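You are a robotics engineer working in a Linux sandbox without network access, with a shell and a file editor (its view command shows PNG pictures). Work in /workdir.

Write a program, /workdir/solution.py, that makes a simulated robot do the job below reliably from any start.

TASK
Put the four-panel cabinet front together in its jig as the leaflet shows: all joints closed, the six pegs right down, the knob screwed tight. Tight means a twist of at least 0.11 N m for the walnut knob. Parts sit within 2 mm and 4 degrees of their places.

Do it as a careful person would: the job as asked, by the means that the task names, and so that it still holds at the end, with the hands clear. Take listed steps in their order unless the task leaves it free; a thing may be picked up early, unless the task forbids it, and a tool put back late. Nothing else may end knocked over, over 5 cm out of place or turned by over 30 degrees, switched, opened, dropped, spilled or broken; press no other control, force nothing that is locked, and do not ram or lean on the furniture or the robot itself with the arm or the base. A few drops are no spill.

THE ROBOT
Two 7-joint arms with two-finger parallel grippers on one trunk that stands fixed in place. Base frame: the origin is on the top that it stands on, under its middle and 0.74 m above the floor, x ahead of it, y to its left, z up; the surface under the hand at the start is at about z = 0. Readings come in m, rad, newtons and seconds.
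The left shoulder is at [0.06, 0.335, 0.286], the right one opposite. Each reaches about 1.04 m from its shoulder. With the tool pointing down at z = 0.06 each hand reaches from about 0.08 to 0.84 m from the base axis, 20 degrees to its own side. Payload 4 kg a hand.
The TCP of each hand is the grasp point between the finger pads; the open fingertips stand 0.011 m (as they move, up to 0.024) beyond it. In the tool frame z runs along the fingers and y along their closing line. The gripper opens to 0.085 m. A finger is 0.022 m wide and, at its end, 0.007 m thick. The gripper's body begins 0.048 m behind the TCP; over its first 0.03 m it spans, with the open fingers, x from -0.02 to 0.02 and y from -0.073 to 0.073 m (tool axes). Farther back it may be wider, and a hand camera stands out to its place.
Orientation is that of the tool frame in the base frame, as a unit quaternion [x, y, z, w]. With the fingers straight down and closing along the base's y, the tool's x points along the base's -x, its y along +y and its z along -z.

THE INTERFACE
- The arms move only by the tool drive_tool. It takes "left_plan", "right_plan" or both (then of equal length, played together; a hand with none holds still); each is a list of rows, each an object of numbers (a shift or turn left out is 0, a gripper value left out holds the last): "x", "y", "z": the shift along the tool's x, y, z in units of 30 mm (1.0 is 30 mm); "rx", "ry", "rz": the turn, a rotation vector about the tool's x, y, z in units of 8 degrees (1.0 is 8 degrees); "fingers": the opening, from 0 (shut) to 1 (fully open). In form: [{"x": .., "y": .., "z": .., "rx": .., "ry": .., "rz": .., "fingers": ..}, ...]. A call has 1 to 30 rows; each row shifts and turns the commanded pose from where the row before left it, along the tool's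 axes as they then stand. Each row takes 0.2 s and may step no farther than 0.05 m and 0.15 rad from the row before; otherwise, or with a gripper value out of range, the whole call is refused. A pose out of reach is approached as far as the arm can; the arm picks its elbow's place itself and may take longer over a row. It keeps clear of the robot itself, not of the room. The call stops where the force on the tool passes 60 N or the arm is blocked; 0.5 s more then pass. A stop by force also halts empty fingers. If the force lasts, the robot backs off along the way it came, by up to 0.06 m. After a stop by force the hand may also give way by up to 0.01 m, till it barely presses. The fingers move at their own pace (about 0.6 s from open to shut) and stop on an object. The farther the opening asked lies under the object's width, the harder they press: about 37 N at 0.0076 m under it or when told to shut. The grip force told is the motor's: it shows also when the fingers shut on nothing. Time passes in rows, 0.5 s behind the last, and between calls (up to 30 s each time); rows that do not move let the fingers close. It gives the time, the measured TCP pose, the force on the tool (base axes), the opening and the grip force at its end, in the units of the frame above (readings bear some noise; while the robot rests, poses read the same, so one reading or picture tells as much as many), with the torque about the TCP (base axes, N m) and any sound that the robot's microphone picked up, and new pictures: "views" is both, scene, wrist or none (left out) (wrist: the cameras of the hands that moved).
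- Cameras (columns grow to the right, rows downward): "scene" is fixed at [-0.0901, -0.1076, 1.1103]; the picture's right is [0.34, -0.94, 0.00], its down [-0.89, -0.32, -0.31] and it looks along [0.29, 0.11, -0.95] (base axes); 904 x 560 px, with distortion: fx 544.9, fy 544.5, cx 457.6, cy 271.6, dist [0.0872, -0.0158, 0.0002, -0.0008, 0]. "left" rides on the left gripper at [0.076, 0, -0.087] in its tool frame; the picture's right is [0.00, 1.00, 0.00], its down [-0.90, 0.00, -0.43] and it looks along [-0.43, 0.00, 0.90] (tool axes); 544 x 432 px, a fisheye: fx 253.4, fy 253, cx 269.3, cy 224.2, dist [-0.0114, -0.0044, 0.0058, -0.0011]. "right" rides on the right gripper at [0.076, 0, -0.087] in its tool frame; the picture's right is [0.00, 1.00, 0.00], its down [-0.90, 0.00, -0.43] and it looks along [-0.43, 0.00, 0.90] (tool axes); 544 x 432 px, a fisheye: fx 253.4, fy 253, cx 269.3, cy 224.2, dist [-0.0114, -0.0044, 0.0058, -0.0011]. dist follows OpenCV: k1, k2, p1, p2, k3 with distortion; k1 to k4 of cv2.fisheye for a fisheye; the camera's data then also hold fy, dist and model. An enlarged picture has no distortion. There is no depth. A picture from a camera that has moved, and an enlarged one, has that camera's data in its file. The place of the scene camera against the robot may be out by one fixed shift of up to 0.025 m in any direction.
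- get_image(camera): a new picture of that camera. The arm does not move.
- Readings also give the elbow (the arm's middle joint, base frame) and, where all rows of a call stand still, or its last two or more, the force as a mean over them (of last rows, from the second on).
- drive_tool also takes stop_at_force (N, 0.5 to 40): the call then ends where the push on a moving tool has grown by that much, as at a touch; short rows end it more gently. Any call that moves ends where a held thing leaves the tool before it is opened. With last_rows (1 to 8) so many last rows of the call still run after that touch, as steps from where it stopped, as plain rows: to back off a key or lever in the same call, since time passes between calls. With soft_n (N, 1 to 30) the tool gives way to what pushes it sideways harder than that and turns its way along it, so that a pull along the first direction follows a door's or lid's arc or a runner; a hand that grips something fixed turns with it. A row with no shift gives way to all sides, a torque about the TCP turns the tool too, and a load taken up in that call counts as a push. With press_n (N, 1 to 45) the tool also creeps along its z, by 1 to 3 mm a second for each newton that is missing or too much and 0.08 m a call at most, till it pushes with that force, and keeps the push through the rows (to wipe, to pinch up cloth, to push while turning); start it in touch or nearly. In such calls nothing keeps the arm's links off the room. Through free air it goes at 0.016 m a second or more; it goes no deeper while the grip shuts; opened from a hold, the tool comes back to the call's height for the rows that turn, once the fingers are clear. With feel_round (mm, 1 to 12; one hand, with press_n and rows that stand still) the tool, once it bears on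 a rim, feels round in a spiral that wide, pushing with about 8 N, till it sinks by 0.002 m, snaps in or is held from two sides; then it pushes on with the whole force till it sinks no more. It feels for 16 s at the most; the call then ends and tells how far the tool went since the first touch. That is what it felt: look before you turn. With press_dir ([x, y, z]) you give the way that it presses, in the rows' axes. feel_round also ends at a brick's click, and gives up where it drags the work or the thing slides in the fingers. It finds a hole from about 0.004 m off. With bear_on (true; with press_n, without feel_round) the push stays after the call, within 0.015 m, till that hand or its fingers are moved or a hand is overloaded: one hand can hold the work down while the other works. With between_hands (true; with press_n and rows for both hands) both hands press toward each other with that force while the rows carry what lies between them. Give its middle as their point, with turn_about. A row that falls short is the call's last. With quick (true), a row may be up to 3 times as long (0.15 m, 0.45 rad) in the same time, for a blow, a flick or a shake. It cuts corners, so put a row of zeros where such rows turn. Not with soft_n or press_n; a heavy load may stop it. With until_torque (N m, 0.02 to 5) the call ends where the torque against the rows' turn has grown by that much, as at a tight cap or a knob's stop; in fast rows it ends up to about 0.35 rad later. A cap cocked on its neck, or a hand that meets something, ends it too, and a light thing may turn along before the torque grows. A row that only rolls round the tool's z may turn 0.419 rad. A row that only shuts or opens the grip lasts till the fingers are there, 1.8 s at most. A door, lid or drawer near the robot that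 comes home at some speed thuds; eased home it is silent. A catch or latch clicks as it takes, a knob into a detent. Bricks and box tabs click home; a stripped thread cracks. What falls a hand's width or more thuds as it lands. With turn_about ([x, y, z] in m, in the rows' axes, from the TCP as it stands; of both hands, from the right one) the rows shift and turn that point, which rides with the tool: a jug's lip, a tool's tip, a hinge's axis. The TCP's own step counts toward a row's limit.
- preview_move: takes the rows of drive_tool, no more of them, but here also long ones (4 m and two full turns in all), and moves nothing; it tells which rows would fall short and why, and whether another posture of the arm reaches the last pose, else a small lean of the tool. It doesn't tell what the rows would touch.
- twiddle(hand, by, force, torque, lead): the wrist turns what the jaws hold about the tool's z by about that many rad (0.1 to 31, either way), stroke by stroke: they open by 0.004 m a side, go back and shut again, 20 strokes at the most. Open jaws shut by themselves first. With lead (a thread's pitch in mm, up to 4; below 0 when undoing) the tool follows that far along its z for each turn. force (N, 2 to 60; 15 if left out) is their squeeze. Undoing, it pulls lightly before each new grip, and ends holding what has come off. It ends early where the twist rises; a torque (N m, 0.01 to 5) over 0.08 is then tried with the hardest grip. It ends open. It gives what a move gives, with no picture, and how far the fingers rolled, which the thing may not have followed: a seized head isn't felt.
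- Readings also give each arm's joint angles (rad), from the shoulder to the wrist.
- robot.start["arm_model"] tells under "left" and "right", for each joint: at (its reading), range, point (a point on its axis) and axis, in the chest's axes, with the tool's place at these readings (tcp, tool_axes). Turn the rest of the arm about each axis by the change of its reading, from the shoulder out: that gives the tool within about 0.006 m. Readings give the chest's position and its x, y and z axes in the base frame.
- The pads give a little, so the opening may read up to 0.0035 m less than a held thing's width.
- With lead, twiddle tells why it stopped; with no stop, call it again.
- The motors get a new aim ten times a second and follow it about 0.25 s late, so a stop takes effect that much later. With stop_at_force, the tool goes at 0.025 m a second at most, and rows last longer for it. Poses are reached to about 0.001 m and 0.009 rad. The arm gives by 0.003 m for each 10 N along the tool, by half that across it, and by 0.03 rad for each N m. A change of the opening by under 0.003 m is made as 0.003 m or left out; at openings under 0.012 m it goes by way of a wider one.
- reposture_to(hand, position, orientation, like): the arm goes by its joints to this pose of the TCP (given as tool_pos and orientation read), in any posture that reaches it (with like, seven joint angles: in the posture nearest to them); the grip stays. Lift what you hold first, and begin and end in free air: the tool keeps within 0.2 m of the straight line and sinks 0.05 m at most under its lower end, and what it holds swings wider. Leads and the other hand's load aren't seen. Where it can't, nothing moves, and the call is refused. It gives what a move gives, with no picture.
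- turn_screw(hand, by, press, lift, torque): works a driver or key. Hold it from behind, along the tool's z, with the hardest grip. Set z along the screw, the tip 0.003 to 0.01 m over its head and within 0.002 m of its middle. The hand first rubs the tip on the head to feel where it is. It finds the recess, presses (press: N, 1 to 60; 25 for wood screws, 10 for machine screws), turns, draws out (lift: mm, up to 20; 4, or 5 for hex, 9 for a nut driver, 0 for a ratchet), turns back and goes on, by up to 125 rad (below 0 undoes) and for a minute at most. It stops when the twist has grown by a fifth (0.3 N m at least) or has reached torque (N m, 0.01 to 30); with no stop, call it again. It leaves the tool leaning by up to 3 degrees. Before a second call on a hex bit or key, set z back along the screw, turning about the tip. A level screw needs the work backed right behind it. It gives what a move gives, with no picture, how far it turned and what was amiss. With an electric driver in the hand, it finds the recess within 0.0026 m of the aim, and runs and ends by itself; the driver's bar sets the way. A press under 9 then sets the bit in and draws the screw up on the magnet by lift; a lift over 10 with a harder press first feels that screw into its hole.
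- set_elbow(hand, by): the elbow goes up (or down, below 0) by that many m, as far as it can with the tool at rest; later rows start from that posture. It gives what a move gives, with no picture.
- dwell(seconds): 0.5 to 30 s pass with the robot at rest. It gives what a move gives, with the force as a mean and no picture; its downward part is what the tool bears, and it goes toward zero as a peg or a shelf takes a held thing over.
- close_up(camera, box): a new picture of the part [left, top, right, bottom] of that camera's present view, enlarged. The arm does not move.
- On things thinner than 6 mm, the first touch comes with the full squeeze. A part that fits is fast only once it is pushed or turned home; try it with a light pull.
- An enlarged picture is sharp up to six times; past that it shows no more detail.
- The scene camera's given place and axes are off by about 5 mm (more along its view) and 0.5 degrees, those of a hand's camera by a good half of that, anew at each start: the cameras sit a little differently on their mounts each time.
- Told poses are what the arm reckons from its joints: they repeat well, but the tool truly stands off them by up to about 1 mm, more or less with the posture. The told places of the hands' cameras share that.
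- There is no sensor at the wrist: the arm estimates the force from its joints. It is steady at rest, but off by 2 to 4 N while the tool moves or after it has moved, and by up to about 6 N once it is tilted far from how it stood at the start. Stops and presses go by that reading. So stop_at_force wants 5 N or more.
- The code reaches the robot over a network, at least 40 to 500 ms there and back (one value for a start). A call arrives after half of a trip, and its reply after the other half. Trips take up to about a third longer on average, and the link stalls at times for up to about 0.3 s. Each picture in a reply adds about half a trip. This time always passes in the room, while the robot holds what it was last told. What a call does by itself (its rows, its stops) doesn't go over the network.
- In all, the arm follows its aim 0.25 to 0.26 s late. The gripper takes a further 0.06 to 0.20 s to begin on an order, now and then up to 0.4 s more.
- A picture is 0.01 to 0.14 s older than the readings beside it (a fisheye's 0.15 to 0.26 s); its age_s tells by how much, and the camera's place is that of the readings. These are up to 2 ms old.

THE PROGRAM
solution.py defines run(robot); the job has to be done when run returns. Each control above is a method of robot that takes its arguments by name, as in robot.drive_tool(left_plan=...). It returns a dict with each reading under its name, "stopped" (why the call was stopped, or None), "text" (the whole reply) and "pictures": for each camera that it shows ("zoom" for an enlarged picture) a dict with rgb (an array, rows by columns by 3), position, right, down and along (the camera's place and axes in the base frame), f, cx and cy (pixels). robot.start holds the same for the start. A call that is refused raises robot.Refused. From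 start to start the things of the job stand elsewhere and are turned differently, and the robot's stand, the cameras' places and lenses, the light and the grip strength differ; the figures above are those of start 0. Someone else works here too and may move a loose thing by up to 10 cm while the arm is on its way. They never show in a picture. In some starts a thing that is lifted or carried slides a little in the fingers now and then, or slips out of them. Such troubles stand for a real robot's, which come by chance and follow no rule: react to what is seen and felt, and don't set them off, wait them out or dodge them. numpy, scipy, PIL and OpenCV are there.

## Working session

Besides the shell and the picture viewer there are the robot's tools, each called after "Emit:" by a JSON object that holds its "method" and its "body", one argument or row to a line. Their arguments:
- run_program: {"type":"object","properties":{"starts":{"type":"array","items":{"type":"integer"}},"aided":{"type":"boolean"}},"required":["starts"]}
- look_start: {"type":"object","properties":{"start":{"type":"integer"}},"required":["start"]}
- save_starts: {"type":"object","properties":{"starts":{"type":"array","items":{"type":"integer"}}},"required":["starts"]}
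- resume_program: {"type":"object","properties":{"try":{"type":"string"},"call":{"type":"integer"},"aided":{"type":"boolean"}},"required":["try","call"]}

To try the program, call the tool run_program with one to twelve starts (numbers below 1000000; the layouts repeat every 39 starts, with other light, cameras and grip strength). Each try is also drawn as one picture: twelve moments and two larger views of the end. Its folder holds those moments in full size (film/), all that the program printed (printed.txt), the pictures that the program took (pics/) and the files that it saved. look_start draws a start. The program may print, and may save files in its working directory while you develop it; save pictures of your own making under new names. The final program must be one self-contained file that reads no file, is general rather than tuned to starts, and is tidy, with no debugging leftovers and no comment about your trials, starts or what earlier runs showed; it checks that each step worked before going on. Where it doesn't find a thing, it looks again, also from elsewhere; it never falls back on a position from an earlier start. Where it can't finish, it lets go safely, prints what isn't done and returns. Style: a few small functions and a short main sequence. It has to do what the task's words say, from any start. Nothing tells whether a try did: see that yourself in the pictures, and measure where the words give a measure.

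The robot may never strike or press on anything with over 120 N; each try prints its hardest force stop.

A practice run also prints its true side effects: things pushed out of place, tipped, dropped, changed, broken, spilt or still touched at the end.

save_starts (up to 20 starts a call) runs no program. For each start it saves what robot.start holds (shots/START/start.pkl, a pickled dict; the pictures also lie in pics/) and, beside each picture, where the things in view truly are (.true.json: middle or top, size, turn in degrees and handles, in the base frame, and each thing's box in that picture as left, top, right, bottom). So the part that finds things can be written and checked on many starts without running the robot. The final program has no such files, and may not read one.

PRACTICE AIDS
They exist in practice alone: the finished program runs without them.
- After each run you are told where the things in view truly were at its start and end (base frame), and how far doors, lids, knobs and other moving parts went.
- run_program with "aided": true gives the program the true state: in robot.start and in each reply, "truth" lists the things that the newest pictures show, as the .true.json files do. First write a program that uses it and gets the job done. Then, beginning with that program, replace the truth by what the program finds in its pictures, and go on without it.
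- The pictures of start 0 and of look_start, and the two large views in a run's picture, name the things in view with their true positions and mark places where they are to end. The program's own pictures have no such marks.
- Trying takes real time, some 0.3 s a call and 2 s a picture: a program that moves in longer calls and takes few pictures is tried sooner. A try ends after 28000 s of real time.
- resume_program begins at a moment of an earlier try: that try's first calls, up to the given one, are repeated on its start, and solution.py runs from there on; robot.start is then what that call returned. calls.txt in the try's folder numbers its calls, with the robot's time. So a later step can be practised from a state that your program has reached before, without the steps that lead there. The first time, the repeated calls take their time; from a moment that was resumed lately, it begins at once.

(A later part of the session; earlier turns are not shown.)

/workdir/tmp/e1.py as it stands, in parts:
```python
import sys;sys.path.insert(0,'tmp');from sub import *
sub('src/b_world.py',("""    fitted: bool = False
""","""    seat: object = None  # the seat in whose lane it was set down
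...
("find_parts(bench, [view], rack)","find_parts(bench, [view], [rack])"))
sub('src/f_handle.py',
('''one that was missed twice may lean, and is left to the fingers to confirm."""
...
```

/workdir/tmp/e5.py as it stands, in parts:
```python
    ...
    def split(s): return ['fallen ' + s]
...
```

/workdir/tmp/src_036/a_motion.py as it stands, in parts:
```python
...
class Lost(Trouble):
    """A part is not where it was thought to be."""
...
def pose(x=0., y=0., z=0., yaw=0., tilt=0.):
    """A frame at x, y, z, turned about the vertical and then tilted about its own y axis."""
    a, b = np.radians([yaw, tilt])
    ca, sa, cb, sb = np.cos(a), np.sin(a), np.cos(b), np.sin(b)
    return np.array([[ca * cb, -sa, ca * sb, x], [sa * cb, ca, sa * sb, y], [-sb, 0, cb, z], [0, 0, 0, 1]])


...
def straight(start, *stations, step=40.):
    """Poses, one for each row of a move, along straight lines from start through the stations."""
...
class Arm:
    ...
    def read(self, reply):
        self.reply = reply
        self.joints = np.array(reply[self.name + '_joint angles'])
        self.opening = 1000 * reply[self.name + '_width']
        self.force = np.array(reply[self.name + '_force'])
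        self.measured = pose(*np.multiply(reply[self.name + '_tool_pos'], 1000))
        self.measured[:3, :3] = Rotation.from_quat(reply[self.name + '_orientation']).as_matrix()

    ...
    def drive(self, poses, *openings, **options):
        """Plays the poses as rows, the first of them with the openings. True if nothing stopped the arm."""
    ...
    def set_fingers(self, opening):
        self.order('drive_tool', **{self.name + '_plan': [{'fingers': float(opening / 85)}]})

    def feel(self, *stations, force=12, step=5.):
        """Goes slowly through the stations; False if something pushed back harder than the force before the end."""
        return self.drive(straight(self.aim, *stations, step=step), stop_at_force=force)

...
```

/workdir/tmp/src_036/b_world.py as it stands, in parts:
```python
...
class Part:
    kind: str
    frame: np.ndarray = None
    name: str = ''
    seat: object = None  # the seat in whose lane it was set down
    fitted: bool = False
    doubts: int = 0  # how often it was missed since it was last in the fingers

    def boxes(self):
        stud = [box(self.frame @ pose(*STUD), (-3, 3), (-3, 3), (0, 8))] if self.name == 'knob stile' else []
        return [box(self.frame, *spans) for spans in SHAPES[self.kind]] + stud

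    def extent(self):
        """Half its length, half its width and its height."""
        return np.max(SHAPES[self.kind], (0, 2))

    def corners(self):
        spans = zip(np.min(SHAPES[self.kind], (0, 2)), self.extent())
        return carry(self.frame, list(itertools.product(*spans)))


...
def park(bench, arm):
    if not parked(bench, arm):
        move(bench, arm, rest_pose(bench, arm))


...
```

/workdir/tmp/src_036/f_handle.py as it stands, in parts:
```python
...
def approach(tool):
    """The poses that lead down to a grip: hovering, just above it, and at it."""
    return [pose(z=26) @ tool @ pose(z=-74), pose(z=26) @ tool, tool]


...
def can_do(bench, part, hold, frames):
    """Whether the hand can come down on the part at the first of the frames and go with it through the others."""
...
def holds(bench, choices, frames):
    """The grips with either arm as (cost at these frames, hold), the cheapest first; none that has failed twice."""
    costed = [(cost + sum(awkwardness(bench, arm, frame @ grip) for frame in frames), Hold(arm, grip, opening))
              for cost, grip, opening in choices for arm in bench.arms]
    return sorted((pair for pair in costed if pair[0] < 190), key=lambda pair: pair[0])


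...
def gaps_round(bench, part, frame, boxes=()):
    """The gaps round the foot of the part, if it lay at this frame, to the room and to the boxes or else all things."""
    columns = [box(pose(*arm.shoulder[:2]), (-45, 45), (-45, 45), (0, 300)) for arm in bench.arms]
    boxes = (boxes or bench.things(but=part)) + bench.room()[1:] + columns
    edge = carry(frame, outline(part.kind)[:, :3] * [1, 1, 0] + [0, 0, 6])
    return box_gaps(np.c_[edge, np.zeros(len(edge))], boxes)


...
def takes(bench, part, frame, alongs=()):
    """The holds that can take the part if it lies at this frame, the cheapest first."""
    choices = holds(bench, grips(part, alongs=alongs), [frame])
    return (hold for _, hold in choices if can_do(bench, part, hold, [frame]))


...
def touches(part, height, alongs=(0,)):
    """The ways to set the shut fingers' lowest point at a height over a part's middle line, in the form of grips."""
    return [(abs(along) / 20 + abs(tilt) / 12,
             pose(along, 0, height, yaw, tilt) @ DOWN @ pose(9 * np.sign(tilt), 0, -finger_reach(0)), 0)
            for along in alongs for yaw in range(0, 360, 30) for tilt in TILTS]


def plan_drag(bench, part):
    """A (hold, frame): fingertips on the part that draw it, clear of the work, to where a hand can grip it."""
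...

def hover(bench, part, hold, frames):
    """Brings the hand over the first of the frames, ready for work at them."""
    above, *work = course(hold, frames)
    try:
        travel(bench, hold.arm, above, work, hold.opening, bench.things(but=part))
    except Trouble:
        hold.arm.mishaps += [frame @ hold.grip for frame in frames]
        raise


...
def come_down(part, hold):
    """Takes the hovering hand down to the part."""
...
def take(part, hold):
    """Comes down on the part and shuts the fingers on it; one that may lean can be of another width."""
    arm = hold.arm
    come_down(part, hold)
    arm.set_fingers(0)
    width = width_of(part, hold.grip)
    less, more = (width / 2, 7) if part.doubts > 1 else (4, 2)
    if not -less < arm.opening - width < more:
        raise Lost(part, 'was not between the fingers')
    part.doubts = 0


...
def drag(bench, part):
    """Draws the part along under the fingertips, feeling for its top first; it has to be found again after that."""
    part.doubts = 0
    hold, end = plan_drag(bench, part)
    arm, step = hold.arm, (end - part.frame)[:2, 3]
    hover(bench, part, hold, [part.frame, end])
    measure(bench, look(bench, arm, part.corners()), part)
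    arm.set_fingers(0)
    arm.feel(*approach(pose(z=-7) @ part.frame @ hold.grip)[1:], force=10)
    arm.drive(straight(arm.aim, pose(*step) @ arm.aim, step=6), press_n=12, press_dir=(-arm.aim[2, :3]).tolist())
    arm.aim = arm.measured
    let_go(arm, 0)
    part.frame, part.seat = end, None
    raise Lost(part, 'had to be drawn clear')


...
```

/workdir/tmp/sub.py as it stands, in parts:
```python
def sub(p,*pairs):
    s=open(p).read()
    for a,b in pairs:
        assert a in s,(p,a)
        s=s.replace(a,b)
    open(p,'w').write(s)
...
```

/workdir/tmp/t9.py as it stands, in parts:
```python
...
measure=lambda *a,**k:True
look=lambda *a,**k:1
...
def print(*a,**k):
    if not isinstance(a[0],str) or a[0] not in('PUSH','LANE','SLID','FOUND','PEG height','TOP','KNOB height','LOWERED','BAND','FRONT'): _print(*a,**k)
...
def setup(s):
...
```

```bash
cd /workdir && cp -r src tmp/src_037 && python3 - <<'E'
import sys;sys.path.insert(0,'tmp')
from sub import sub
sub('src/b_world.py',
('''    doubts: int = 0  # how often it was missed since it was last in the fingers
''','''    doubts: int = 0  # how often it was missed since it was last in the fingers
    drags: int = 0  # how often it had to be drawn clear since then
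'''))
sub('src/f_handle.py',
('''def hover(bench, part, hold, frames):
''','''def plan_shove(bench, part):
    """A (hold, frame): fingertips behind one end of the part that push it along its length into the open, or None."""
    for distance in 110, -110, 70, -70:
        end, behind = part.frame @ pose(distance), -np.sign(distance) * (part.extent()[0] + 20)
        if gaps_round(bench, part, end).min() > 5 and any(takes(bench, part, end)):
            for _, hold in holds(bench, touches(part, 5, [behind]), [part.frame]):
                if can_do(bench, part, hold, [part.frame, end]):
                    return hold, end
    return None


def hover(bench, part, hold, frames):
'''),
('''        raise Lost(part, 'was not between the fingers')
    part.doubts = 0
''','''        raise Lost(part, 'was not between the fingers')
    part.doubts = part.drags = 0
'''),
('''    """Draws the part along under the fingertips, feeling for its top first; it has to be found again after that."""
    part.doubts = 0
    hold, end = plan_drag(bench, part)
    arm, step = hold.arm, (end - part.frame)[:2, 3]
    hover(bench, part, hold, [part.frame, end])
    measure(bench, look(bench, arm, part.corners()), part)
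    arm.set_fingers(0)
    arm.feel(*approach(pose(z=-7) @ part.frame @ hold.grip)[1:], force=10)
    arm.drive(straight(arm.aim, pose(*step) @ arm.aim, step=6), press_n=12, press_dir=(-arm.aim[2, :3]).tolist())
    arm.aim = arm.measured
''','''    """Draws the part along under the fingertips or, every other time, pushes it off what it may be leaning on."""
    part.doubts, part.drags = 0, part.drags + 1
    shove = part.drags % 2 == 0 and plan_shove(bench, part)
    hold, end = shove or plan_drag(bench, part)
    arm, step = hold.arm, (end - part.frame)[:2, 3]
    hover(bench, part, hold, [part.frame, end])
    measure(bench, look(bench, arm, part.corners()), part)
    arm.set_fingers(0)
    if shove:
        come_down(part, hold)
        arm.feel(pose(*step) @ arm.aim)
    else:
        arm.feel(*approach(pose(z=-7) @ part.frame @ hold.grip)[1:], force=10)
        arm.drive(straight(arm.aim, pose(*step) @ arm.aim, step=6), press_n=12, press_dir=(-arm.aim[2, :3]).tolist())
        arm.aim = arm.measured
'''))
E
cat > tmp/t92.py <<'E'
import sys,time;sys.path.insert(0,'tmp')
exec(open('tmp/t9.py').read().split("if __name__")[0])
robot,b=setup(23)
P=[p for p in b.parts if p.kind=='panel']; p=P[0]
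b.parts=[q for q in b.parts if q is p or q.kind in('rack','peg','knob') or q.name=='knob stile']
for a in b.arms: park(b,a)
cases=[(135,-352,73)]+[(cx+r*np.cos(np.radians(a)),cy+r*np.sin(np.radians(a)),a+90) for cx,cy,r in((60,-335,75),(60,335,75),(0,0,76)) for a in(-70,-35,0,35,70)]
for x,y,yaw in cases:
    p.frame=pose(x,y,0,yaw);t=time.process_time();r=plan_shove(b,p)
    print(round(x),round(y),yaw,r and (r[0].arm.name,r[1][:2,3].round(),r[0].grip[:3,2].round(2)),round(time.process_time()-t,1))
E
OMP_NUM_THREADS=1 python3 tmp/t92.py; cat dev_r.py | head -40; cat tmp/mkres.py
```

```text
135 -352 73 ('right', array([ 167., -247.]), array([ 0.  ,  0.64, -0.77])) 0.3
86 -405 20 ('right', array([  20., -429.]), array([-0.68,  0.39, -0.62])) 6.4
121 -378 55 ('right', array([ 185., -288.]), array([-0.39,  0.68, -0.62])) 1.0
135 -335 90 ('right', array([ 135., -225.]), array([ 0.  ,  0.64, -0.77])) 0.4
121 -292 125 ('right', array([  58., -202.]), array([ 0.  ,  0.64, -0.77])) 1.2
86 -265 160 ('right', array([ -18., -227.]), array([ 0.  ,  0.64, -0.77])) 1.6
86 265 20 ('left', array([189., 302.]), array([ 0.  ,  0.64, -0.77])) 1.7
121 292 55 ('left', array([185., 382.]), array([ 0.  ,  0.64, -0.77])) 2.0
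135 335 90 ('left', array([135., 445.]), array([ 0.  ,  0.64, -0.77])) 1.7
121 378 125 ('left', array([ 58., 468.]), array([ 0.  ,  0.64, -0.77])) 1.0
86 405 160 ('left', array([-18., 443.]), array([ 0.  ,  0.64, -0.77])) 0.4
26 -71 20 ('left', array([129., -34.]), array([ 0.21,  0.37, -0.91])) 0.1
62 -44 55 ('left', array([125.,  47.]), array([ 0.  ,  0.79, -0.62])) 0.9
76 0 90 ('right', array([ 76., 110.]), array([-0.21,  0.37, -0.91])) 0.1
62 44 125 ('left', array([ -1., 134.]), array([ 0.39,  0.68, -0.62])) 1.0
26 71 160 ('right', array([-77., 109.]), array([ 0.32,  0.56, -0.77])) 0.8

import base64
def _run(robot):
    st = pickle.loads(base64.b64decode('gASVzioAAAAAAAB9lCiMBGFybXOUXZQofZQojARuYW1llIwEbGVmdJSMBHNpZGWUSwGMBGF4ZXOUjBZudW1weS5fY29yZS5tdWx0aWFycmF5lIwMX3JlY29uc3RydWN0lJOUjAVudW1weZSMB25kYXJyYXmUk5RLAIWUQwFilIeUUpQoSwFLB0sDhpRoC4wFZHR5cGWUk5SMAmY4lImIh5RSlChLA4wBPJROTk5K/////0r/////SwB0lGKJQ6gAAAAAAAAAAAAAAAAAAAAAAAAAAAAA8L+9oMDjS3Q8P+2oZc3//+8/IDQ4SbvzTzwSa9Eqbdkav4X0u68jFuI+rgAq/f//7z9MTdX2Co8+P2yLosX//+8/3jYxriU0rL6RGZ9wiqcIvyiK9T8xRQk/hWTI/v//7z9yKHkqapg8P6+3lcz//+8/Y8ZmpVTLAb8mtti0yEUVv8aue+B25uW+kfsz/v//7z+UdJRijAZwb2ludHOUaApoDUsAhZRoD4eUUpQoSwFLB0sDhpRoF4lDqGq8dJMYBE5AvXSTGASedEBmZmZmZrZjQHj8Cdm8/k1AC6f8EC30dEAAAAAAAOBxQEiMqXKQAk5AKNZV6v1ZdUBkQFI0VgZ/QNDQ4ashBE5AKu+akR30dECH1LJJTBaGQCDQTzMv/01AnRUyr46OdEAoazvEfJmMQDChDQFu+E1A2+s1h4qLdEClHJbXq+iPQNBoDkBL7E1ADht1VyCIdED8xT3oVZKSQJR0lGKMBnR3aXN0c5RoCmgNSwCFlGgPh5RSlChLAUsHSwRLBIeUaBeJQoADAAAAAAAAAAAAgAAAAAAAAPA/AAAAAAAAAAC9dJMYBJ50wAAAAAAAAPC/AAAAAAAAAAAAAAAAAAAAAGq8dJMYBE5AAAAAAAAAAIAAAAAAAAAAAAAAAAAAAAAAAAAAAAAAAAAAAAAAAAAAAAAAAAAAAAAAAAAAAAAAAAAAAAAAAAAAAAAAAAAAAAAAIDQ4SbvzT7ztqGXN///vP1zJu+P/33HAIDQ4SbvzTzwAAAAAAAAAAL2gwONLdDy/hDNxyOzJvz/tqGXN///vv72gwONLdDw/AAAAAAAAAABSo1fbGuxNQAAAAAAAAAAAAAAAAAAAAAAAAAAAAAAAAAAAAAAAAAAAAAAAAAAAAACuACr9///vv4X0u68jFuI+6vppX+xZdUCuACr9///vPwAAAAAAAACAEmvRKm3ZGj9mPrdsEglOwIX0u68jFuK+EmvRKm3ZGr8AAAAAAAAAAK08SzkKLqI/AAAAAAAAAAAAAAAAAAAAAAAAAAAAAAAAAAAAAAAAAAAAAAAAAAAAgN42Ma4lNKw+bIuixf//7z/b4ie1TBaGwN42Ma4lNKy+AAAAAAAAAABMTdX2Co8+v+2jk192GNU/bIuixf//779MTdX2Co8+PwAAAAAAAAAA9BxY7x7wTUAAAAAAAAAAAAAAAAAAAAAAAAAAAAAAAAAAAAAAAAAAAAAAAAAAAAAAhWTI/v//778oivU/MUUJPw9UZgDajXRAhWTI/v//7z8AAAAAAAAAgJEZn3CKpwg/1e2/aLEETsAoivU/MUUJv5EZn3CKpwi/AAAAAAAAAAD0kzoUk8ySPwAAAAAAAAAAAAAAAAAAAAAAAAAAAAAAAAAAAAAAAAAAAAAAAAAAAIBjxmalVMsBP6+3lcz//+8/J56rfcLoj8BjxmalVMsBvwAAAAAA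AAAAcih5KmqYPL+yrVk95qTcP6+3lcz//++/cih5KmqYPD8AAAAAAAAAAPlVtNwR5k1AAAAAAAAAAAAAAAAAAAAAAAAAAAAAAAAAAAAAAAAAAAAAAAAAAAAAAJH7M/7//++/xq574Hbm5b5wknItU4h0QJH7M/7//+8/AAAAAAAAAIAmtti0yEUVPxRzxcaj+E3Axq574Hbm5T4mtti0yEUVvwAAAAAAAAAAkXyndGKomj8AAAAAAAAAAAAAAAAAAAAAAAAAAAAAAAAAAAAAAAAAAJR0lGKMDHRvb2xfdXByaWdodJRoCmgNSwCFlGgPh5RSlChLAUsESwSGlGgXiUOAcCRS9v//77+YpQkv0IY8vwh1Gy7KRhW/qOeA5HPuTUBzldXR04Y8P8BUD/j//++/An+tz1rW5b4TEa/QuoZ0QK5k3b17RhW/TcYhLFDp5b7t2zP+///vP+cxLepVypRAAAAAAAAAAAAAAAAAAAAAAAAAAAAAAAAAAAAAAAAA8D+UdJRijAZsaW1pdHOUaApoDUsAhZRoD4eUUpQoSwFLB0sChpRoF4lDcF1V9l0RPAfAXVX2XRE8B0CjQJ/Ik2QAwKNAn8iTZABAXVX2XRE8B8BdVfZdETwHQDjzqzlAMMM/iLoPQGpTA0BdVfZdETwHwF1V9l0RPAdALE1KQbeX/r8sTUpBt5f+P11V9l0RPAfAXVX2XRE8B0CUdJRijAhzaG91bGRlcpRoCmgNSwCFlGgPh5RSlChLAUsDhZRoF4lDGGq8dJMYBE5AvXSTGASedEAAAAAAAOBxQJR0lGKMBmNvbHVtbpRoCmgNSwCFlGgPh5RSlChLAUsJSwSGlGgXiUIgAQAAarx0kxgETkC9dJMYBJ50QAAAAAAAAAAAAAAAAAAASEBqvHSTGAROQL10kxgEnnRAAAAAAAAAPkAAAAAAAABIQGq8dJMYBE5AvXSTGASedEAAAAAAAABOQAAAAAAAAEhAarx0kxgETkC9dJMYBJ50QAAAAAAAgFZAAAAAAAAASEBqvHSTGAROQL10kxgEnnRAAAAAAAAAXkAAAAAAAABIQGq8dJMYBE5AvXSTGASedEAAAAAAAMBiQAAAAAAAAEhAarx0kxgETkC9dJMYBJ50QAAAAAAAgGZAAAAAAAAASEBqvHSTGAROQL10kxgEnnRAAAAAAABAakAAAAAAAABIQGq8dJMYBE5AvXSTGASedEAAAAAAAABuQAAAAAAAAEhAlHSUYowGam9pbnRzlGgKaA1LAIWUaA+HlFKUKEsBSweFlGgXiUM42/l+arx0wz9iEFg5tMjGv8/3U+Olm+Q/UI2XbhKD/D++nxov3STGP166SQwCK/E/c2iR7Xw/xb+UdJRijAdvcGVuaW5nlEdAVSzMzMzMzYwFZm9yY2WUaApoDUsAhZRoD4eUUpQoSwFLA4WUaBeJQxgAAAAAAADgv5qZmZmZmdm/ZmZmZmZm9r+UdJRijAhtZWFzdXJlZJRoCmgNSwCFlGgPh5RSlChLAUsESwSGlGgXiUOAd8VasSqI5z+ZfUTdwaXiPwmLKxZII9Y/AAAAAAC4d0DpMiB9puzgPw3X1O9JAeq/5VQ70X1Rzz8AAAAAAISBQCG46SuXHds/gFSCvhK4aD9tN5i5XfzsvzMzMzMz+3hAAAAAAAAAAAAAAAAAAAAAAAAAAAAAAAAAAAAAAAAA8D+UdJRijANhaW2UaApoDUsAhZRoD4eUUpQoSwFLBEsEhpRoF4lDgAVmnwpHiuc/Bv06LDir4j+jO78S0wfWP83MzMzMvHdA1wWzWOXt4D9JK9ZAaP3pv8arpcsres8/mpmZmZmBgUApvnToJBPbPxce/1BFx1M/sdw/btf+7L+uR+F6FP54QAAAAAAAAAAAAAAAAAAAAAAAAAAAAAAAAAAAAAAAAPA/lHSUYowEbG9hZJRdlIwFbW91bnSUaApoDUsAhZRoD4eUUpQoSwFLBEsEhpRoF4lDgP4QzA4eVXW/HF+GJITz7L8tDp7T9ULbv5SfL48RQFNADsCuAt//7z+oRu/qAu92v4WrspjN6jW/a/pxoYaO+z9FBMjrHw9hv1A1CwfhQtu//708c6Pz7D+nHivTRU9WwAAAAAAAAAAAAAAAAAAAAAAAAAAAAAAAAAAAAAAAAPA/lHSUYowDamlnlGgKaA1LAIWUaA+HlFKUKEsBSwRLBIaUaBeJQ4A/D4bm///vPx7kusSLMDQ/AAAAAAAAAACA3aooZmlzQB/kusSLMDS/Pw+G5v//7z8AAAAAAAAAAH1aaj2ZqgJAAAAAAAAAAAAAAAAAAAAAAAAAAAAAAPA/7MJMhLFch78AAAAAAAAAAAAAAAAAAAAAAAAAAAAAAAAAAAAAAADwP5R0lGKMBHRp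bnSUaAiMBnNjYWxhcpSTlGgUjAJmNJSJiIeUUpQoSwNoGE5OTkr/////Sv////9LAHSUYkMEQI+HvZSGlFKUjAdtaXNoYXBzlF2UdX2UKGgEjAVyaWdodJRoBkr/////aAdoCmgNSwCFlGgPh5RSlChLAUsHSwOGlGgXiUOoAAAAAAAAAAAAAAAAAAAAAAAAAAAAAPA/aBMWFDfWNT9bezLi///vP0GwUop/ejW8m8ex+K38/z5WWl0WZcDfvh8dvP///++/eCkQUe2zMz+Z8o7n///vP+RcPOajE/s+XAWlRWbB+D4DxCqgjecQP4fvu/7//++/uTug9eIgMT/UTDrt///vP1uw/X+lHwU/zteC96aV676LwVChgUf1PmnP1////++/lHSUYmgcaApoDUsAhZRoD4eUUpQoSwFLB0sDhpRoF4lDqPyp8dJN4k1ARIts5/uhdMBmZmZmZrZjQMqrJsWh3E1A45dEyyT4dMAAAAAAAOBxQJQ1OwJO4U1AZCCclQFedcBJlZg+fgZ/QADqpKov4U1A6hOEOiX3dMBo1oUoXxaGQDCJXeHN301AojHH3NiRdMDdNImeVpmMQBSFa9jG5U1ABC7mdHWOdMCNrcTCVumPQODQYHTY5k1AKu8mGKuLdMDz68XyRJKSQJR0lGJoI2gKaA1LAIWUaA+HlFKUKEsBSwdLBEsEh5RoF4lCgAMAAAAAAAAAAAAAAAAAAAAA8L8AAAAAAAAAAESLbOf7oXTAAAAAAAAA8D8AAAAAAAAAAAAAAAAAAAAA/Knx0k3iTcAAAAAAAAAAAAAAAAAAAAAAAAAAAAAAAAAAAAAAAAAAAAAAAAAAAAAAAAAAAAAAAAAAAAAAAAAAAAAAAAAAAAAAAAAAAAAAAIBBsFKKf3o1PFt7MuL//+8/6DJa7//fccBBsFKKf3o1vAAAAAAAAAAAaBMWFDfWNb+zqXCIUWW4P1t7MuL//++/aBMWFDfWNT8AAAAAAAAAACUNCuHw6k1AAAAAAAAAAAAAAAAAAAAAAAAAAAAAAAAAAAAAAAAAAAAAAAAAAAAAAB8dvP///+8/VlpdFmXA3743btj5EF51QB8dvP///++/AAAAAAAAAACbx7H4rfz/vp6CXTY+401AVlpdFmXA3z6bx7H4rfz/PgAAAAAAAACABIdfsZpuhD8AAAAAAAAAAAAAAAAAAAAAAAAAAAAAAAAAAAAAAAAAAAAAAAAAAAAA5Fw85qMT+76Z8o7n///vPwGQDNVwFobA5Fw85qMT+z4AAAAAAAAAAHgpEFHtszO/NMUQNmIAyz+Z8o7n///vv3gpEFHtszM/AAAAAAAAAAAx/OAzGO5NQAAAAAAAAAAAAAAAAAAAAAAAAAAAAAAAAAAAAAAAAAAAAAAAAAAAAICH77v+///vPwPEKqCN5xA/3iwqIueQdECH77v+///vvwAAAAAAAAAAXAWlRWbB+L50ClXbkeJNQAPEKqCN5xC/XAWlRWbB+D4AAAAAAAAAAOaidma9zYc/AAAAAAAAAAAAAAAAAAAAAAAAAAAAAAAAAAAAAAAAAAAAAAAAAAAAAFuw/X+lHwW/1Ew67f//7z8hFK/TcemPwFuw/X+lHwU/AAAAAAAAAAC5O6D14iAxvwU+tAtJ7dA/1Ew67f//77+5O6D14iAxPwAAAAAAAAAAngWJlcfwTUAAAAAAAAAAAAAAAAAAAAAAAAAAAAAAAAAAAAAAAAAAAAAAAAAAAACAac/X////7z+LwVChgUf1PtgEJUxIi3RAac/X////778AAAAAAAAAAM7Xgvemles+abm2K9jkTUCLwVChgUf1vs7Xgvemleu+AAAAAAAAAADpP/oZtHppvwAAAAAAAAAAAAAAAAAAAAAAAAAAAAAAAAAAAAAAAAAAlHSUYmgqaApoDUsAhZRoD4eUUpQoSwFLBEsEhpRoF4lDgB6fORAAAPC/yX8AnabdKb+Lnv4YrFrrPnDjORwN6U1AyFN8a6TdKT8OTzIQAADwv2wVx8mRh/S+k9q1y5GKdMDoE1+holzrPlSAHS3jhvS+dvzZ////7z+kHquCq8qUQAAAAAAAAAAAAAAAAAAAAAAAAAAAAAAAAAAAAAAAAPA/lHSUYmgxaApoDUsAhZRoD4eUUpQoSwFLB0sChpRoF4lDcF1V9l0RPAfAXVX2XRE8B0CjQJ/Ik2QAwKNAn8iTZABAXVX2XRE8B8BdVfZdETwHQDjzqzlAMMM/iLoPQGpTA0BdVfZdETwHwF1V9l0RPAdALE1KQbeX/r8sTUpBt5f+P11V9l0RPAfAXVX2XRE8B0CUdJRiaDhoCmgNSwCFlGgPh5RSlChLAUsDhZRoF4lDGPyp8dJN4k1ARIts5/uhdMAAAAAAAOBxQJR0lGJo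P2gKaA1LAIWUaA+HlFKUKEsBSwlLBIaUaBeJQiABAAD8qfHSTeJNQESLbOf7oXTAAAAAAAAAAAAAAAAAAABIQPyp8dJN4k1ARIts5/uhdMAAAAAAAAA+QAAAAAAAAEhA/Knx0k3iTUBEi2zn+6F0wAAAAAAAAE5AAAAAAAAASED8qfHSTeJNQESLbOf7oXTAAAAAAACAVkAAAAAAAABIQPyp8dJN4k1ARIts5/uhdMAAAAAAAABeQAAAAAAAAEhA/Knx0k3iTUBEi2zn+6F0wAAAAAAAwGJAAAAAAAAASED8qfHSTeJNQESLbOf7oXTAAAAAAACAZkAAAAAAAABIQPyp8dJN4k1ARIts5/uhdMAAAAAAAEBqQAAAAAAAAEhA/Knx0k3iTUBEi2zn+6F0wAAAAAAAAG5AAAAAAAAASECUdJRiaEZoCmgNSwCFlGgPh5RSlChLAUsHhZRoF4lDOLx0kxgEVu4/Gy/dJAaB3T+LbOf7qfHCvzVeukkMAvs/g8DKoUW2sz9WDi2yne/vP4PAyqFFtrO/lHSUYmhNR0BVLMzMzMzNaE5oCmgNSwCFlGgPh5RSlChLAUsDhZRoF4lDGM3MzMzMzARAzczMzMzM7D+amZmZmZnpP5R0lGJoVWgKaA1LAIWUaA+HlFKUKEsBSwRLBIaUaBeJQ4A4I3a5HAzgPwSNDvZ3r+s/W9s6G0heUL/NzMzMzJRxQASNDvZ3r+s/VIKZhhgM4L9iDoqwHGhcP2ZmZmZm5k1AW9s6G0heUD9iDoqwHGhcvxxfI837/++/ZmZmZmYGZ0AAAAAAAAAAAAAAAAAAAAAAAAAAAAAAAAAAAAAAAADwP5R0lGJoXGgKaA1LAIWUaA+HlFKUKEsBSwRLBIaUaBeJQ4D//HJ/vPrfP1Ru467/t+s/Mt/oW2coKj80aD0H+JZxQFNu467/t+s/X6D5Kbz6379p/LPCxaQ2v4dCLsuN6E1APN/oW2coKr9m/LPCxaQ2P7BRQ9X//++/xFSXtjwKZ0AAAAAAAAAAAAAAAAAAAAAAAAAAAAAAAAAAAAAAAADwP5R0lGJoY12UaGVoCmgNSwCFlGgPh5RSlChLAUsESwSGlGgXiUOAWbcHVfIeZT89G4yVbdvsv610RwTFqNu/DwMMNGdGU0Dlz2Th9f/vP3r38DqnLmk/N5iYpixmPb86UNsP6p0KQI7iddLsZFw/FZk2a7eo27+4YlgUddvsP2O9mDwmuFbAAAAAAAAAAAAAAAAAAAAAAAAAAAAAAAAAAAAAAAAA8D+UdJRiaGxoCmgNSwCFlGgPh5RSlChLAUsESwSGlGgXiUOAjw+D0P//7z//mANni5A7PwAAAAAAAAAAlyGovzd7c0D/mANni5A7v48Pg9D//+8/AAAAAAAAAADglB+Fe0EBQAAAAAAAAAAAAAAAAAAAAAAAAAAAAADwP5OEWsrO+Xy/AAAAAAAAAAAAAAAAAAAAAAAAAAAAAAAAAAAAAAAA8D+UdJRiaHNodWh4QwSAFfa8lIaUUpRofV2UaApoDUsAhZRoD4eUUpQoSwFLBEsEhpRoF4lDgAQAAAAAAOA/qExY6Hq26z8LXBQzJqaRvNQSjn0UkHFAqExY6Hq26z8EAAAAAADgv6M45fupkZ68jHScbeKrTUAHXBQzJqahvAAAAAAAAAAAAAAAAAAA8L/S25eYjZ9QQAAAAAAAAAAAAAAAAAAAAAAAAAAAAAAAAAAAAAAAAPA/lHSUYmF1ZWhsaG+MB2xlYWZsZXSUaApoDUsAhZRoD4eUUpQoSwFLBEsEhpRoF4lDgAEAAAAAAOA/AAAAAAAAAACqTFjoerbrvwAAAAAAgIBAAAAAAAAAAAAAAAAAAADwPwAAAAAAAAAAAAAAAAAA8L+qTFjoerbrPwAAAAAAAAAAAQAAAAAA4D8AAAAAAAAcQAAAAAAAAAAAAAAAAAAAAAAAAAAAAAAAAAAAAAAAAPA/lHSUYowFcGFydHOUXZQofZQojARraW5klIwFc3RpbGWUjAVmcmFtZZRoCmgNSwCFlGgPh5RSlChLAUsESwSGlGgXiUOAtN+6xIswNL8/D4bm///vPwAAAAAAAAAAEe91kMy/cUA/D4bm///vv7XfusSLMDS/AAAAAAAAAAAFfra3Q7wCQAAAAAAAAAAAAAAAAAAAAAAAAAAAAADwP8/sntMo+idAAAAAAAAAAAAAAAAAAAAAAAAAAAAAAAAAAAAAAAAA8D+UdJRiaASMCmtub2Igc3RpbGWUjARzZWF0lE6MBmZpdHRlZJSIjAZkb3VidHOUSwB1fZQoaORo5WjmaApoDUsAhZRoD4eUUpQoSwFLBEsEhpRoF4lDgIjousSLMDQ/Pw+G5v//778AAAAAAAAAAMaqMSNmWXpA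Pw+G5v//7z+J6LrEizA0PwAAAAAAAAAADRj2XDJlAkAAAAAAAAAAAAAAAAAAAAAAAAAAAAAA8D/P7J7TKPonQAAAAAAAAAAAAAAAAAAAAAAAAAAAAAAAAAAAAAAAAPA/lHSUYmgEjAtwbGFpbiBzdGlsZZRo7k5o74ho8EsAdX2UKGjkjARyYWlslGjmaApoDUsAhZRoD4eUUpQoSwFLBEsEhpRoF4lDgIpEr8X7/+8/pXWWhgNzYD8AAAAAAAAAAC6/4duEBHZApXWWhgNzYL+KRK/F+//vPwAAAAAAAAAAsiwEe7vf+D8AAAAAAAAAAAAAAAAAAAAAAAAAAAAA8D8AAAAAAAAoQAAAAAAAAAAAAAAAAAAAAAAAAAAAAAAAAAAAAAAAAPA/lHSUYmgEjAttaWRkbGUgcmFpbJRo7k5o74ho8EsAdX2UKGjkaPpo5mgKaA1LAIWUaA+HlFKUKEsBSwRLBIaUaBeJQ4DFtR3b+//vP7VHrv4cSWC/AAAAAAAAAABKVtlKnhR2QLVHrv4cSWA/xbUd2/v/7z8AAAAAAAAAAOiuFqUz6lvAAAAAAAAAAAAAAAAAAAAAAAAAAAAAAPA/AAAAAAAAKEAAAAAAAAAAAAAAAAAAAAAAAAAAAAAAAAAAAAAAAADwP5R0lGJoBIwIZW5kIHJhaWyUaO5OaO+IaPBLAHV9lCho5Gj6aOZoCmgNSwCFlGgPh5RSlChLAUsESwSGlGgXiUOAsYb9////77/Ajlk/ZirZvgAAAAAAAAAAeks2dzgGdkDAjlk/ZirZPrGG/f///++/AAAAAAAAAADUEi+DgSRdQAAAAAAAAAAAAAAAAAAAAAAAAAAAAADwPwAAAAAAAChAAAAAAAAAAAAAAAAAAAAAAAAAAAAAAAAAAAAAAAAA8D+UdJRiaARqCQEAAGjuTmjviGjwSwB1fZQoaOSMBm11bnRpbpRo5mgKaA1LAIWUaA+HlFKUKEsBSwRLBIaUaBeJQ4BpnQNni5A7P48Pg9D//++/AAAAAAAAAAC5pTFVACJ2QI8Pg9D//+8/aZ0DZ4uQOz8AAAAAAAAAAGDz3HrikU1AAAAAAAAAAAAAAAAAAAAAAAAAAAAAAPA/r7QmxmD8J0AAAAAAAAAAAAAAAAAAAAAAAAAAAAAAAAAAAAAAAADwP5R0lGJoBIwAlGjuTmjviGjwSwB1fZQoaORqEgEAAGjmaApoDUsAhZRoD4eUUpQoSwFLBEsEhpRoF4lDgIjousSLMDQ/Pw+G5v//778AAAAAAAAAAHhGSNO3AnZAPw+G5v//7z+J6LrEizA0PwAAAAAAAAAA4wCqOPRWS8AAAAAAAAAAAAAAAAAAAAAAAAAAAAAA8D/P7J7TKPonQAAAAAAAAAAAAAAAAAAAAAAAAAAAAAAAAAAAAAAAAPA/lHSUYmgEahkBAABo7k5o74ho8EsAdX2UKGjkjAVwYW5lbJRo5mgKaA1LAIWUaA+HlFKUKEsBSwRLBIaUaBeJQ4BpnQNni5A7P48Pg9D//++/AAAAAAAAAACFZSW5CCZ4QI8Pg9D//+8/aZ0DZ4uQOz8AAAAAAAAAAJHwQjnWb0vAAAAAAAAAAAAAAAAAAAAAAAAAAAAAAPA/r7QmxmD8J0AAAAAAAAAAAAAAAAAAAAAAAAAAAAAAAAAAAAAAAADwP5R0lGJoBGoZAQAAaO5OaO+IaPBLAHV9lCho5GoiAQAAaOZoCmgNSwCFlGgPh5RSlChLAUsESwSGlGgXiUOAiOi6xIswND8/D4bm///vvwAAAAAAAAAAOn2mnczwc0A/D4bm///vP4nousSLMDQ/AAAAAAAAAABVPgTpqFVLwAAAAAAAAAAAAAAAAAAAAAAAAAAAAADwP8/sntMo+idAAAAAAAAAAAAAAAAAAAAAAAAAAAAAAAAAAAAAAAAA8D+UdJRiaARqGQEAAGjuTmjviGjwSwB1fZQoaORqIgEAAGjmaApoDUsAhZRoD4eUUpQoSwFLBEsEhpRoF4lDgIjousSLMDQ/Pw+G5v//778AAAAAAAAAAGry9uF6BnRAPw+G5v//7z+J6LrEizA0PwAAAAAAAAAA8xWxok6qTUAAAAAAAAAAAAAAAAAAAAAAAAAAAAAA8D/P7J7TKPonQAAAAAAAAAAAAAAAAAAAAAAAAAAAAAAAAAAAAAAAAPA/lHSUYmgEahkBAABo7k5o74ho8EsAdX2UKGjkaiIBAABo5mgKaA1LAIWUaA+HlFKUKEsBSwRLBIaUaBeJQ4BpnQNni5A7P48Pg9D//++/AAAAAAAAAABMcNPrmSt4QI8Pg9D//+8/aZ0DZ4uQOz8AAAAAAAAAACaDJnIpkE1AAAAAAAAAAAAAAAAAAAAAAAAAAAAAAPA/r7QmxmD8J0AA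AAAAAAAAAAAAAAAAAAAAAAAAAAAAAAAAAAAAAADwP5R0lGJoBGoZAQAAaO5OaO+IaPBLAHV9lCho5IwEcmFja5Ro5mgKaA1LAIWUaA+HlFKUKEsBSwRLBIaUaBeJQ4BrVzybYMK6P8Zn+JQf0++/AAAAAAAAAAAAAAAAANB9QMZn+JQf0+8/a1c8m2DCuj8AAAAAAAAAAAAAAAAAwHLAAAAAAAAAAAAAAAAAAAAAAAAAAAAAAPA/AAAAAAAAAAAAAAAAAAAAAAAAAAAAAAAAAAAAAAAAAAAAAAAAAADwP5R0lGJoBGoZAQAAaO5OaO+JaPBLAHV9lCho5IwEa25vYpRo5mgKaA1LAIWUaA+HlFKUKEsBSwRLBIaUaBeJQ4CrTFjoerbrP////////9+/AAAAAAAAAACUiZ8sAptxQP///////98/q0xY6Hq26z8AAAAAAAAAAGOcDoIyEE5AAAAAAAAAAAAAAAAAAAAAAAAAAAAAAPA/aHbPaRT9P0AAAAAAAAAAAAAAAAAAAAAAAAAAAAAAAAAAAAAAAADwP5R0lGJoBGoZAQAAaO5OaO+IaPBLAHV9lCho5IwDcGVnlGjmaApoDUsAhZRoD4eUUpQoSwFLBEsEhpRoF4lDgAAAAAAAAPA/AAAAAAAAAIAAAAAAAAAAALlOWhajFXpAAAAAAAAAAAAAAAAAAADwPwAAAAAAAAAAUWUfgCPzW8AAAAAAAAAAgAAAAAAAAAAAAAAAAAAA8D8AAAAAAAAsQAAAAAAAAAAAAAAAAAAAAAAAAAAAAAAAAAAAAAAAAPA/lHSUYmgEjAdzZXQgcGVnlGjuTmjviGjwSwB1fZQoaORqTwEAAGjmaApoDUsAhZRoD4eUUpQoSwFLBEsEhpRoF4lDgAAAAAAAAPA/AAAAAAAAAIAAAAAAAAAAAKBbcSNmEXpAAAAAAAAAAAAAAAAAAADwPwAAAAAAAAAARndmsoCd+T8AAAAAAAAAgAAAAAAAAAAAAAAAAAAA8D8AAAAAAAAsQAAAAAAAAAAAAAAAAAAAAAAAAAAAAAAAAAAAAAAAAPA/lHSUYmgEalYBAABo7k5o74ho8EsAdX2UKGjkak8BAABo5mgKaA1LAIWUaA+HlFKUKEsBSwRLBIaUaBeJQ4AAAAAAAADwPwAAAAAAAACAAAAAAAAAAABUNVX99R16QAAAAAAAAAAAAAAAAAAA8D8AAAAAAAAAAAuZsoUPkFxAAAAAAAAAAIAAAAAAAAAAAAAAAAAAAPA/AAAAAAAALEAAAAAAAAAAAAAAAAAAAAAAAAAAAAAAAAAAAAAAAADwP5R0lGJoBGpWAQAAaO5OaO+IaPBLAHV9lCho5GpPAQAAaOZoCmgNSwCFlGgPh5RSlChLAUsESwSGlGgXiUOAAAAAAAAA8D8AAAAAAAAAgAAAAAAAAAAAuOTmNikdckAAAAAAAAAAAAAAAAAAAPA/AAAAAAAAAAAz/fdjYg9dQAAAAAAAAACAAAAAAAAAAAAAAAAAAADwPwAAAAAAACxAAAAAAAAAAAAAAAAAAAAAAAAAAAAAAAAAAAAAAAAA8D+UdJRiaARqVgEAAGjuTmjviGjwSwB1fZQoaORqTwEAAGjmaApoDUsAhZRoD4eUUpQoSwFLBEsEhpRoF4lDgAAAAAAAAPA/AAAAAAAAAIAAAAAAAAAAAGpxacP/HnJAAAAAAAAAAAAAAAAAAADwPwAAAAAAAAAAzMDfIRy5BkAAAAAAAAAAgAAAAAAAAAAAAAAAAAAA8D8AAAAAAAAsQAAAAAAAAAAAAAAAAAAAAAAAAAAAAAAAAAAAAAAAAPA/lHSUYmgEalYBAABo7k5o74ho8EsAdX2UKGjkak8BAABo5mgKaA1LAIWUaA+HlFKUKEsBSwRLBIaUaBeJQ4AAAAAAAADwPwAAAAAAAACAAAAAAAAAAADqyrgcoxlyQAAAAAAAAAAAAAAAAAAA8D8AAAAAAAAAAI5nQAg3mlvAAAAAAAAAAIAAAAAAAAAAAAAAAAAAAPA/AAAAAAAALEAAAAAAAAAAAAAAAAAAAAAAAAAAAAAAAAAAAAAAAADwP5R0lGJoBGpWAQAAaO5OaO+IaPBLAHVljAVjYWxsc5RN9QGMBGxlbnOUfZQoaAV9lCiMCHBvc2l0aW9ulGgKaA1LAIWUaA+HlFKUKEsBSwOFlGgXiUMYhjjWxW002D92Tx4Wak2zP4hjXdxGA9w/lHSUYowFcmlnaHSUaApoDUsAhZRoD4eUUpQoSwFLA4WUaBeJQxgtQxzr4jZKPwAAAAAAAPA//Knx0k1iUD+UdJRijARkb3dulGgKaA1LAIWUaA+HlFKUKEsBSwOFlGgXiUMYw9MrZRni7D8vbqMBvAVSv1pkO99Pjds/lHSUYowF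YWxvbmeUaApoDUsAhZRoD4eUUpQoSwFLA4WUaBeJQxhaZDvfT43bP/yp8dJNYkA/w9MrZRni7L+UdJRijAFmlEdAb6zMzMzMzYwCY3iUR0Bw1MzMzMzNjAJjeZRHQGwGZmZmZmaMAmZ5lEdAb6AAAAAAAIwEZGlzdJRoCmgNSwCFlGgPh5RSlChLAUsEhZRoF4lDINQrZRniWIe/L26jAbwFcr/gnBGlvcF3Py9uowG8BVK/lHSUYowFbW9kZWyUjAdmaXNoZXlllIwFYWdlX3OURz/OFHrhR64UjANyZ2KUTbABTSACSwOHlHVogH2UKIwIcG9zaXRpb26UaApoDUsAhZRoD4eUUpQoSwFLA4WUaBeJQxgGEhQ/xtzZP4QNT6+UZdC/si5uowG81T+UdJRijAVyaWdodJRoCmgNSwCFlGgPh5RSlChLAUsDhZRoF4lDGBWMSuoENGE/AAAAAAAA8D9hMlUwKqlDP5R0lGKMBGRvd26UaApoDUsAhZRoD4eUUpQoSwFLA4WUaBeJQxh3vp8aL93sPxWMSuoENGG/yAc9m1Wf2z+UdJRijAVhbG9uZ5RoCmgNSwCFlGgPh5RSlChLAUsDhZRoF4lDGMgHPZtVn9s/YTJVMCqpM79ZF7fRAN7sv5R0lGJqmgEAAEdAb6zMzMzMzYwCY3iUR0Bw1MzMzMzNjAJjeZRHQGwGZmZmZmaMAmZ5lEdAb6AAAAAAAIwEZGlzdJRoCmgNSwCFlGgPh5RSlChLAUsEhZRoF4lDINQrZRniWIe/L26jAbwFcr/gnBGlvcF3Py9uowG8BVK/lHSUYowFbW9kZWyUjAdmaXNoZXlllIwFYWdlX3OURz/PfO2RaHKwaqgBAABNsAFNIAJLA4eUdXV1Lg=='))
    robot.start = dict(robot.start, pictures={n: dict(l, rgb=np.zeros(l['rgb'], np.uint8)) for n, l in st['lens'].items()})
    arms = []
    for d in st['arms']:
        a = Arm.__new__(Arm); a.__dict__.update(d); a.robot = robot; a.read(robot.start); a.aim = a.measured; arms.append(a)
    bench = Bench(robot, arms, Part('jig', st['jig']), st['leaflet'], [Part(**p) for p in st['parts']])
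    for p in bench.parts:
        if p.fitted and p.name == 'knob stile': p.seat = SEATS[-1]
    DEV['calls'] = st['calls']
    try:
        experiment(bench)
        print('The cabinet front is together.')
    except Trouble as e: print('Not done', e)
"""mkres.py run state_call 'python code using bench' -> dev_r.py"""
import sys,base64
st=base64.b64encode(open(f'runs/{sys.argv[1]}/state_{sys.argv[2]}.pkl','rb').read()).decode()
open('dev_r.py','w').write(f'''
import base64
def _run(robot):
    st = pickle.loads(base64.b64decode({st!r}))
    robot.start = dict(robot.start, pictures={{n: dict(l, rgb=np.zeros(l['rgb'], np.uint8)) for n, l in st['lens'].items()}})
    arms = []
    for d in st['arms']:
        a = Arm.__new__(Arm); a.__dict__.update(d); a.robot = robot; a.read(robot.start); a.aim = a.measured; arms.append(a)
    bench = Bench(robot, arms, Part('jig', st['jig']), st['leaflet'], [Part(**p) for p in st['parts']])
    for p in bench.parts:
        if p.fitted and p.name == 'knob stile': p.seat = SEATS[-1]
    DEV['calls'] = st['calls']
    try:
        {sys.argv[3]}
        print('The cabinet front is together.')
    except Trouble as e: print('Not done', e)
''')
```

```bash
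cd /workdir && ls && wc -l src/*.py solution.py && diff -r src tmp/src_037
```

```text
__pycache__
dev_log.py
dev_p.py
dev_q.py
dev_r.py
dev_x.py
mk.sh
pics
runs
shots
solution.py
src
start0
tmp
   272 src/a_motion.py
   208 src/b_world.py
   120 src/c_view.py
   165 src/d_find.py
   217 src/e_measure.py
   310 src/f_handle.py
   178 src/f_recover.py
   195 src/g_assemble.py
   104 src/h_fasten.py
    72 src/z_main.py
  1805 solution.py
  3646 total
diff -r src/b_world.py tmp/src_037/b_world.py
40d39
<     drags: int = 0  # how often it had to be drawn clear since then
diff -r src/f_handle.py tmp/src_037/f_handle.py
151,161d150
< def plan_shove(bench, part):
<     """A (hold, frame): fingertips behind one end of the part that push it along its length into the open, or None."""
<     for distance in 110, -110, 70, -70:
<         end, behind = part.frame @ pose(distance), -np.sign(distance) * (part.extent()[0] + 20)
<         if gaps_round(bench, part, end).min() > 5 and any(takes(bench, part, end)):
<             for _, hold in holds(bench, touches(part, 5, [behind]), [part.frame]):
<                 if can_do(bench, part, hold, [part.frame, end]):
<                     return hold, end
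<     return None
< 
< 
196c185
<     part.doubts = part.drags = 0
---
>     part.doubts = 0
273,276c262,264
<     """Draws the part along under the fingertips or, every other time, pushes it off what it may be leaning on."""
<     part.doubts, part.drags = 0, part.drags + 1
<     shove = part.drags % 2 == 0 and plan_shove(bench, part)
<     hold, end = shove or plan_drag(bench, part)
---
>     """Draws the part along under the fingertips, feeling for its top first; it has to be found again after that."""
>     part.doubts = 0
>     hold, end = plan_drag(bench, part)
281,287c269,271
<     if shove:
<         come_down(part, hold)
<         arm.feel(pose(*step) @ arm.aim)
<     else:
<         arm.feel(*approach(pose(z=-7) @ part.frame @ hold.grip)[1:], force=10)
<         arm.drive(straight(arm.aim, pose(*step) @ arm.aim, step=6), press_n=12, press_dir=(-arm.aim[2, :3]).tolist())
<         arm.aim = arm.measured
---
>     arm.feel(*approach(pose(z=-7) @ part.frame @ hold.grip)[1:], force=10)
>     arm.drive(straight(arm.aim, pose(*step) @ arm.aim, step=6), press_n=12, press_dir=(-arm.aim[2, :3]).tolist())
>     arm.aim = arm.measured
```

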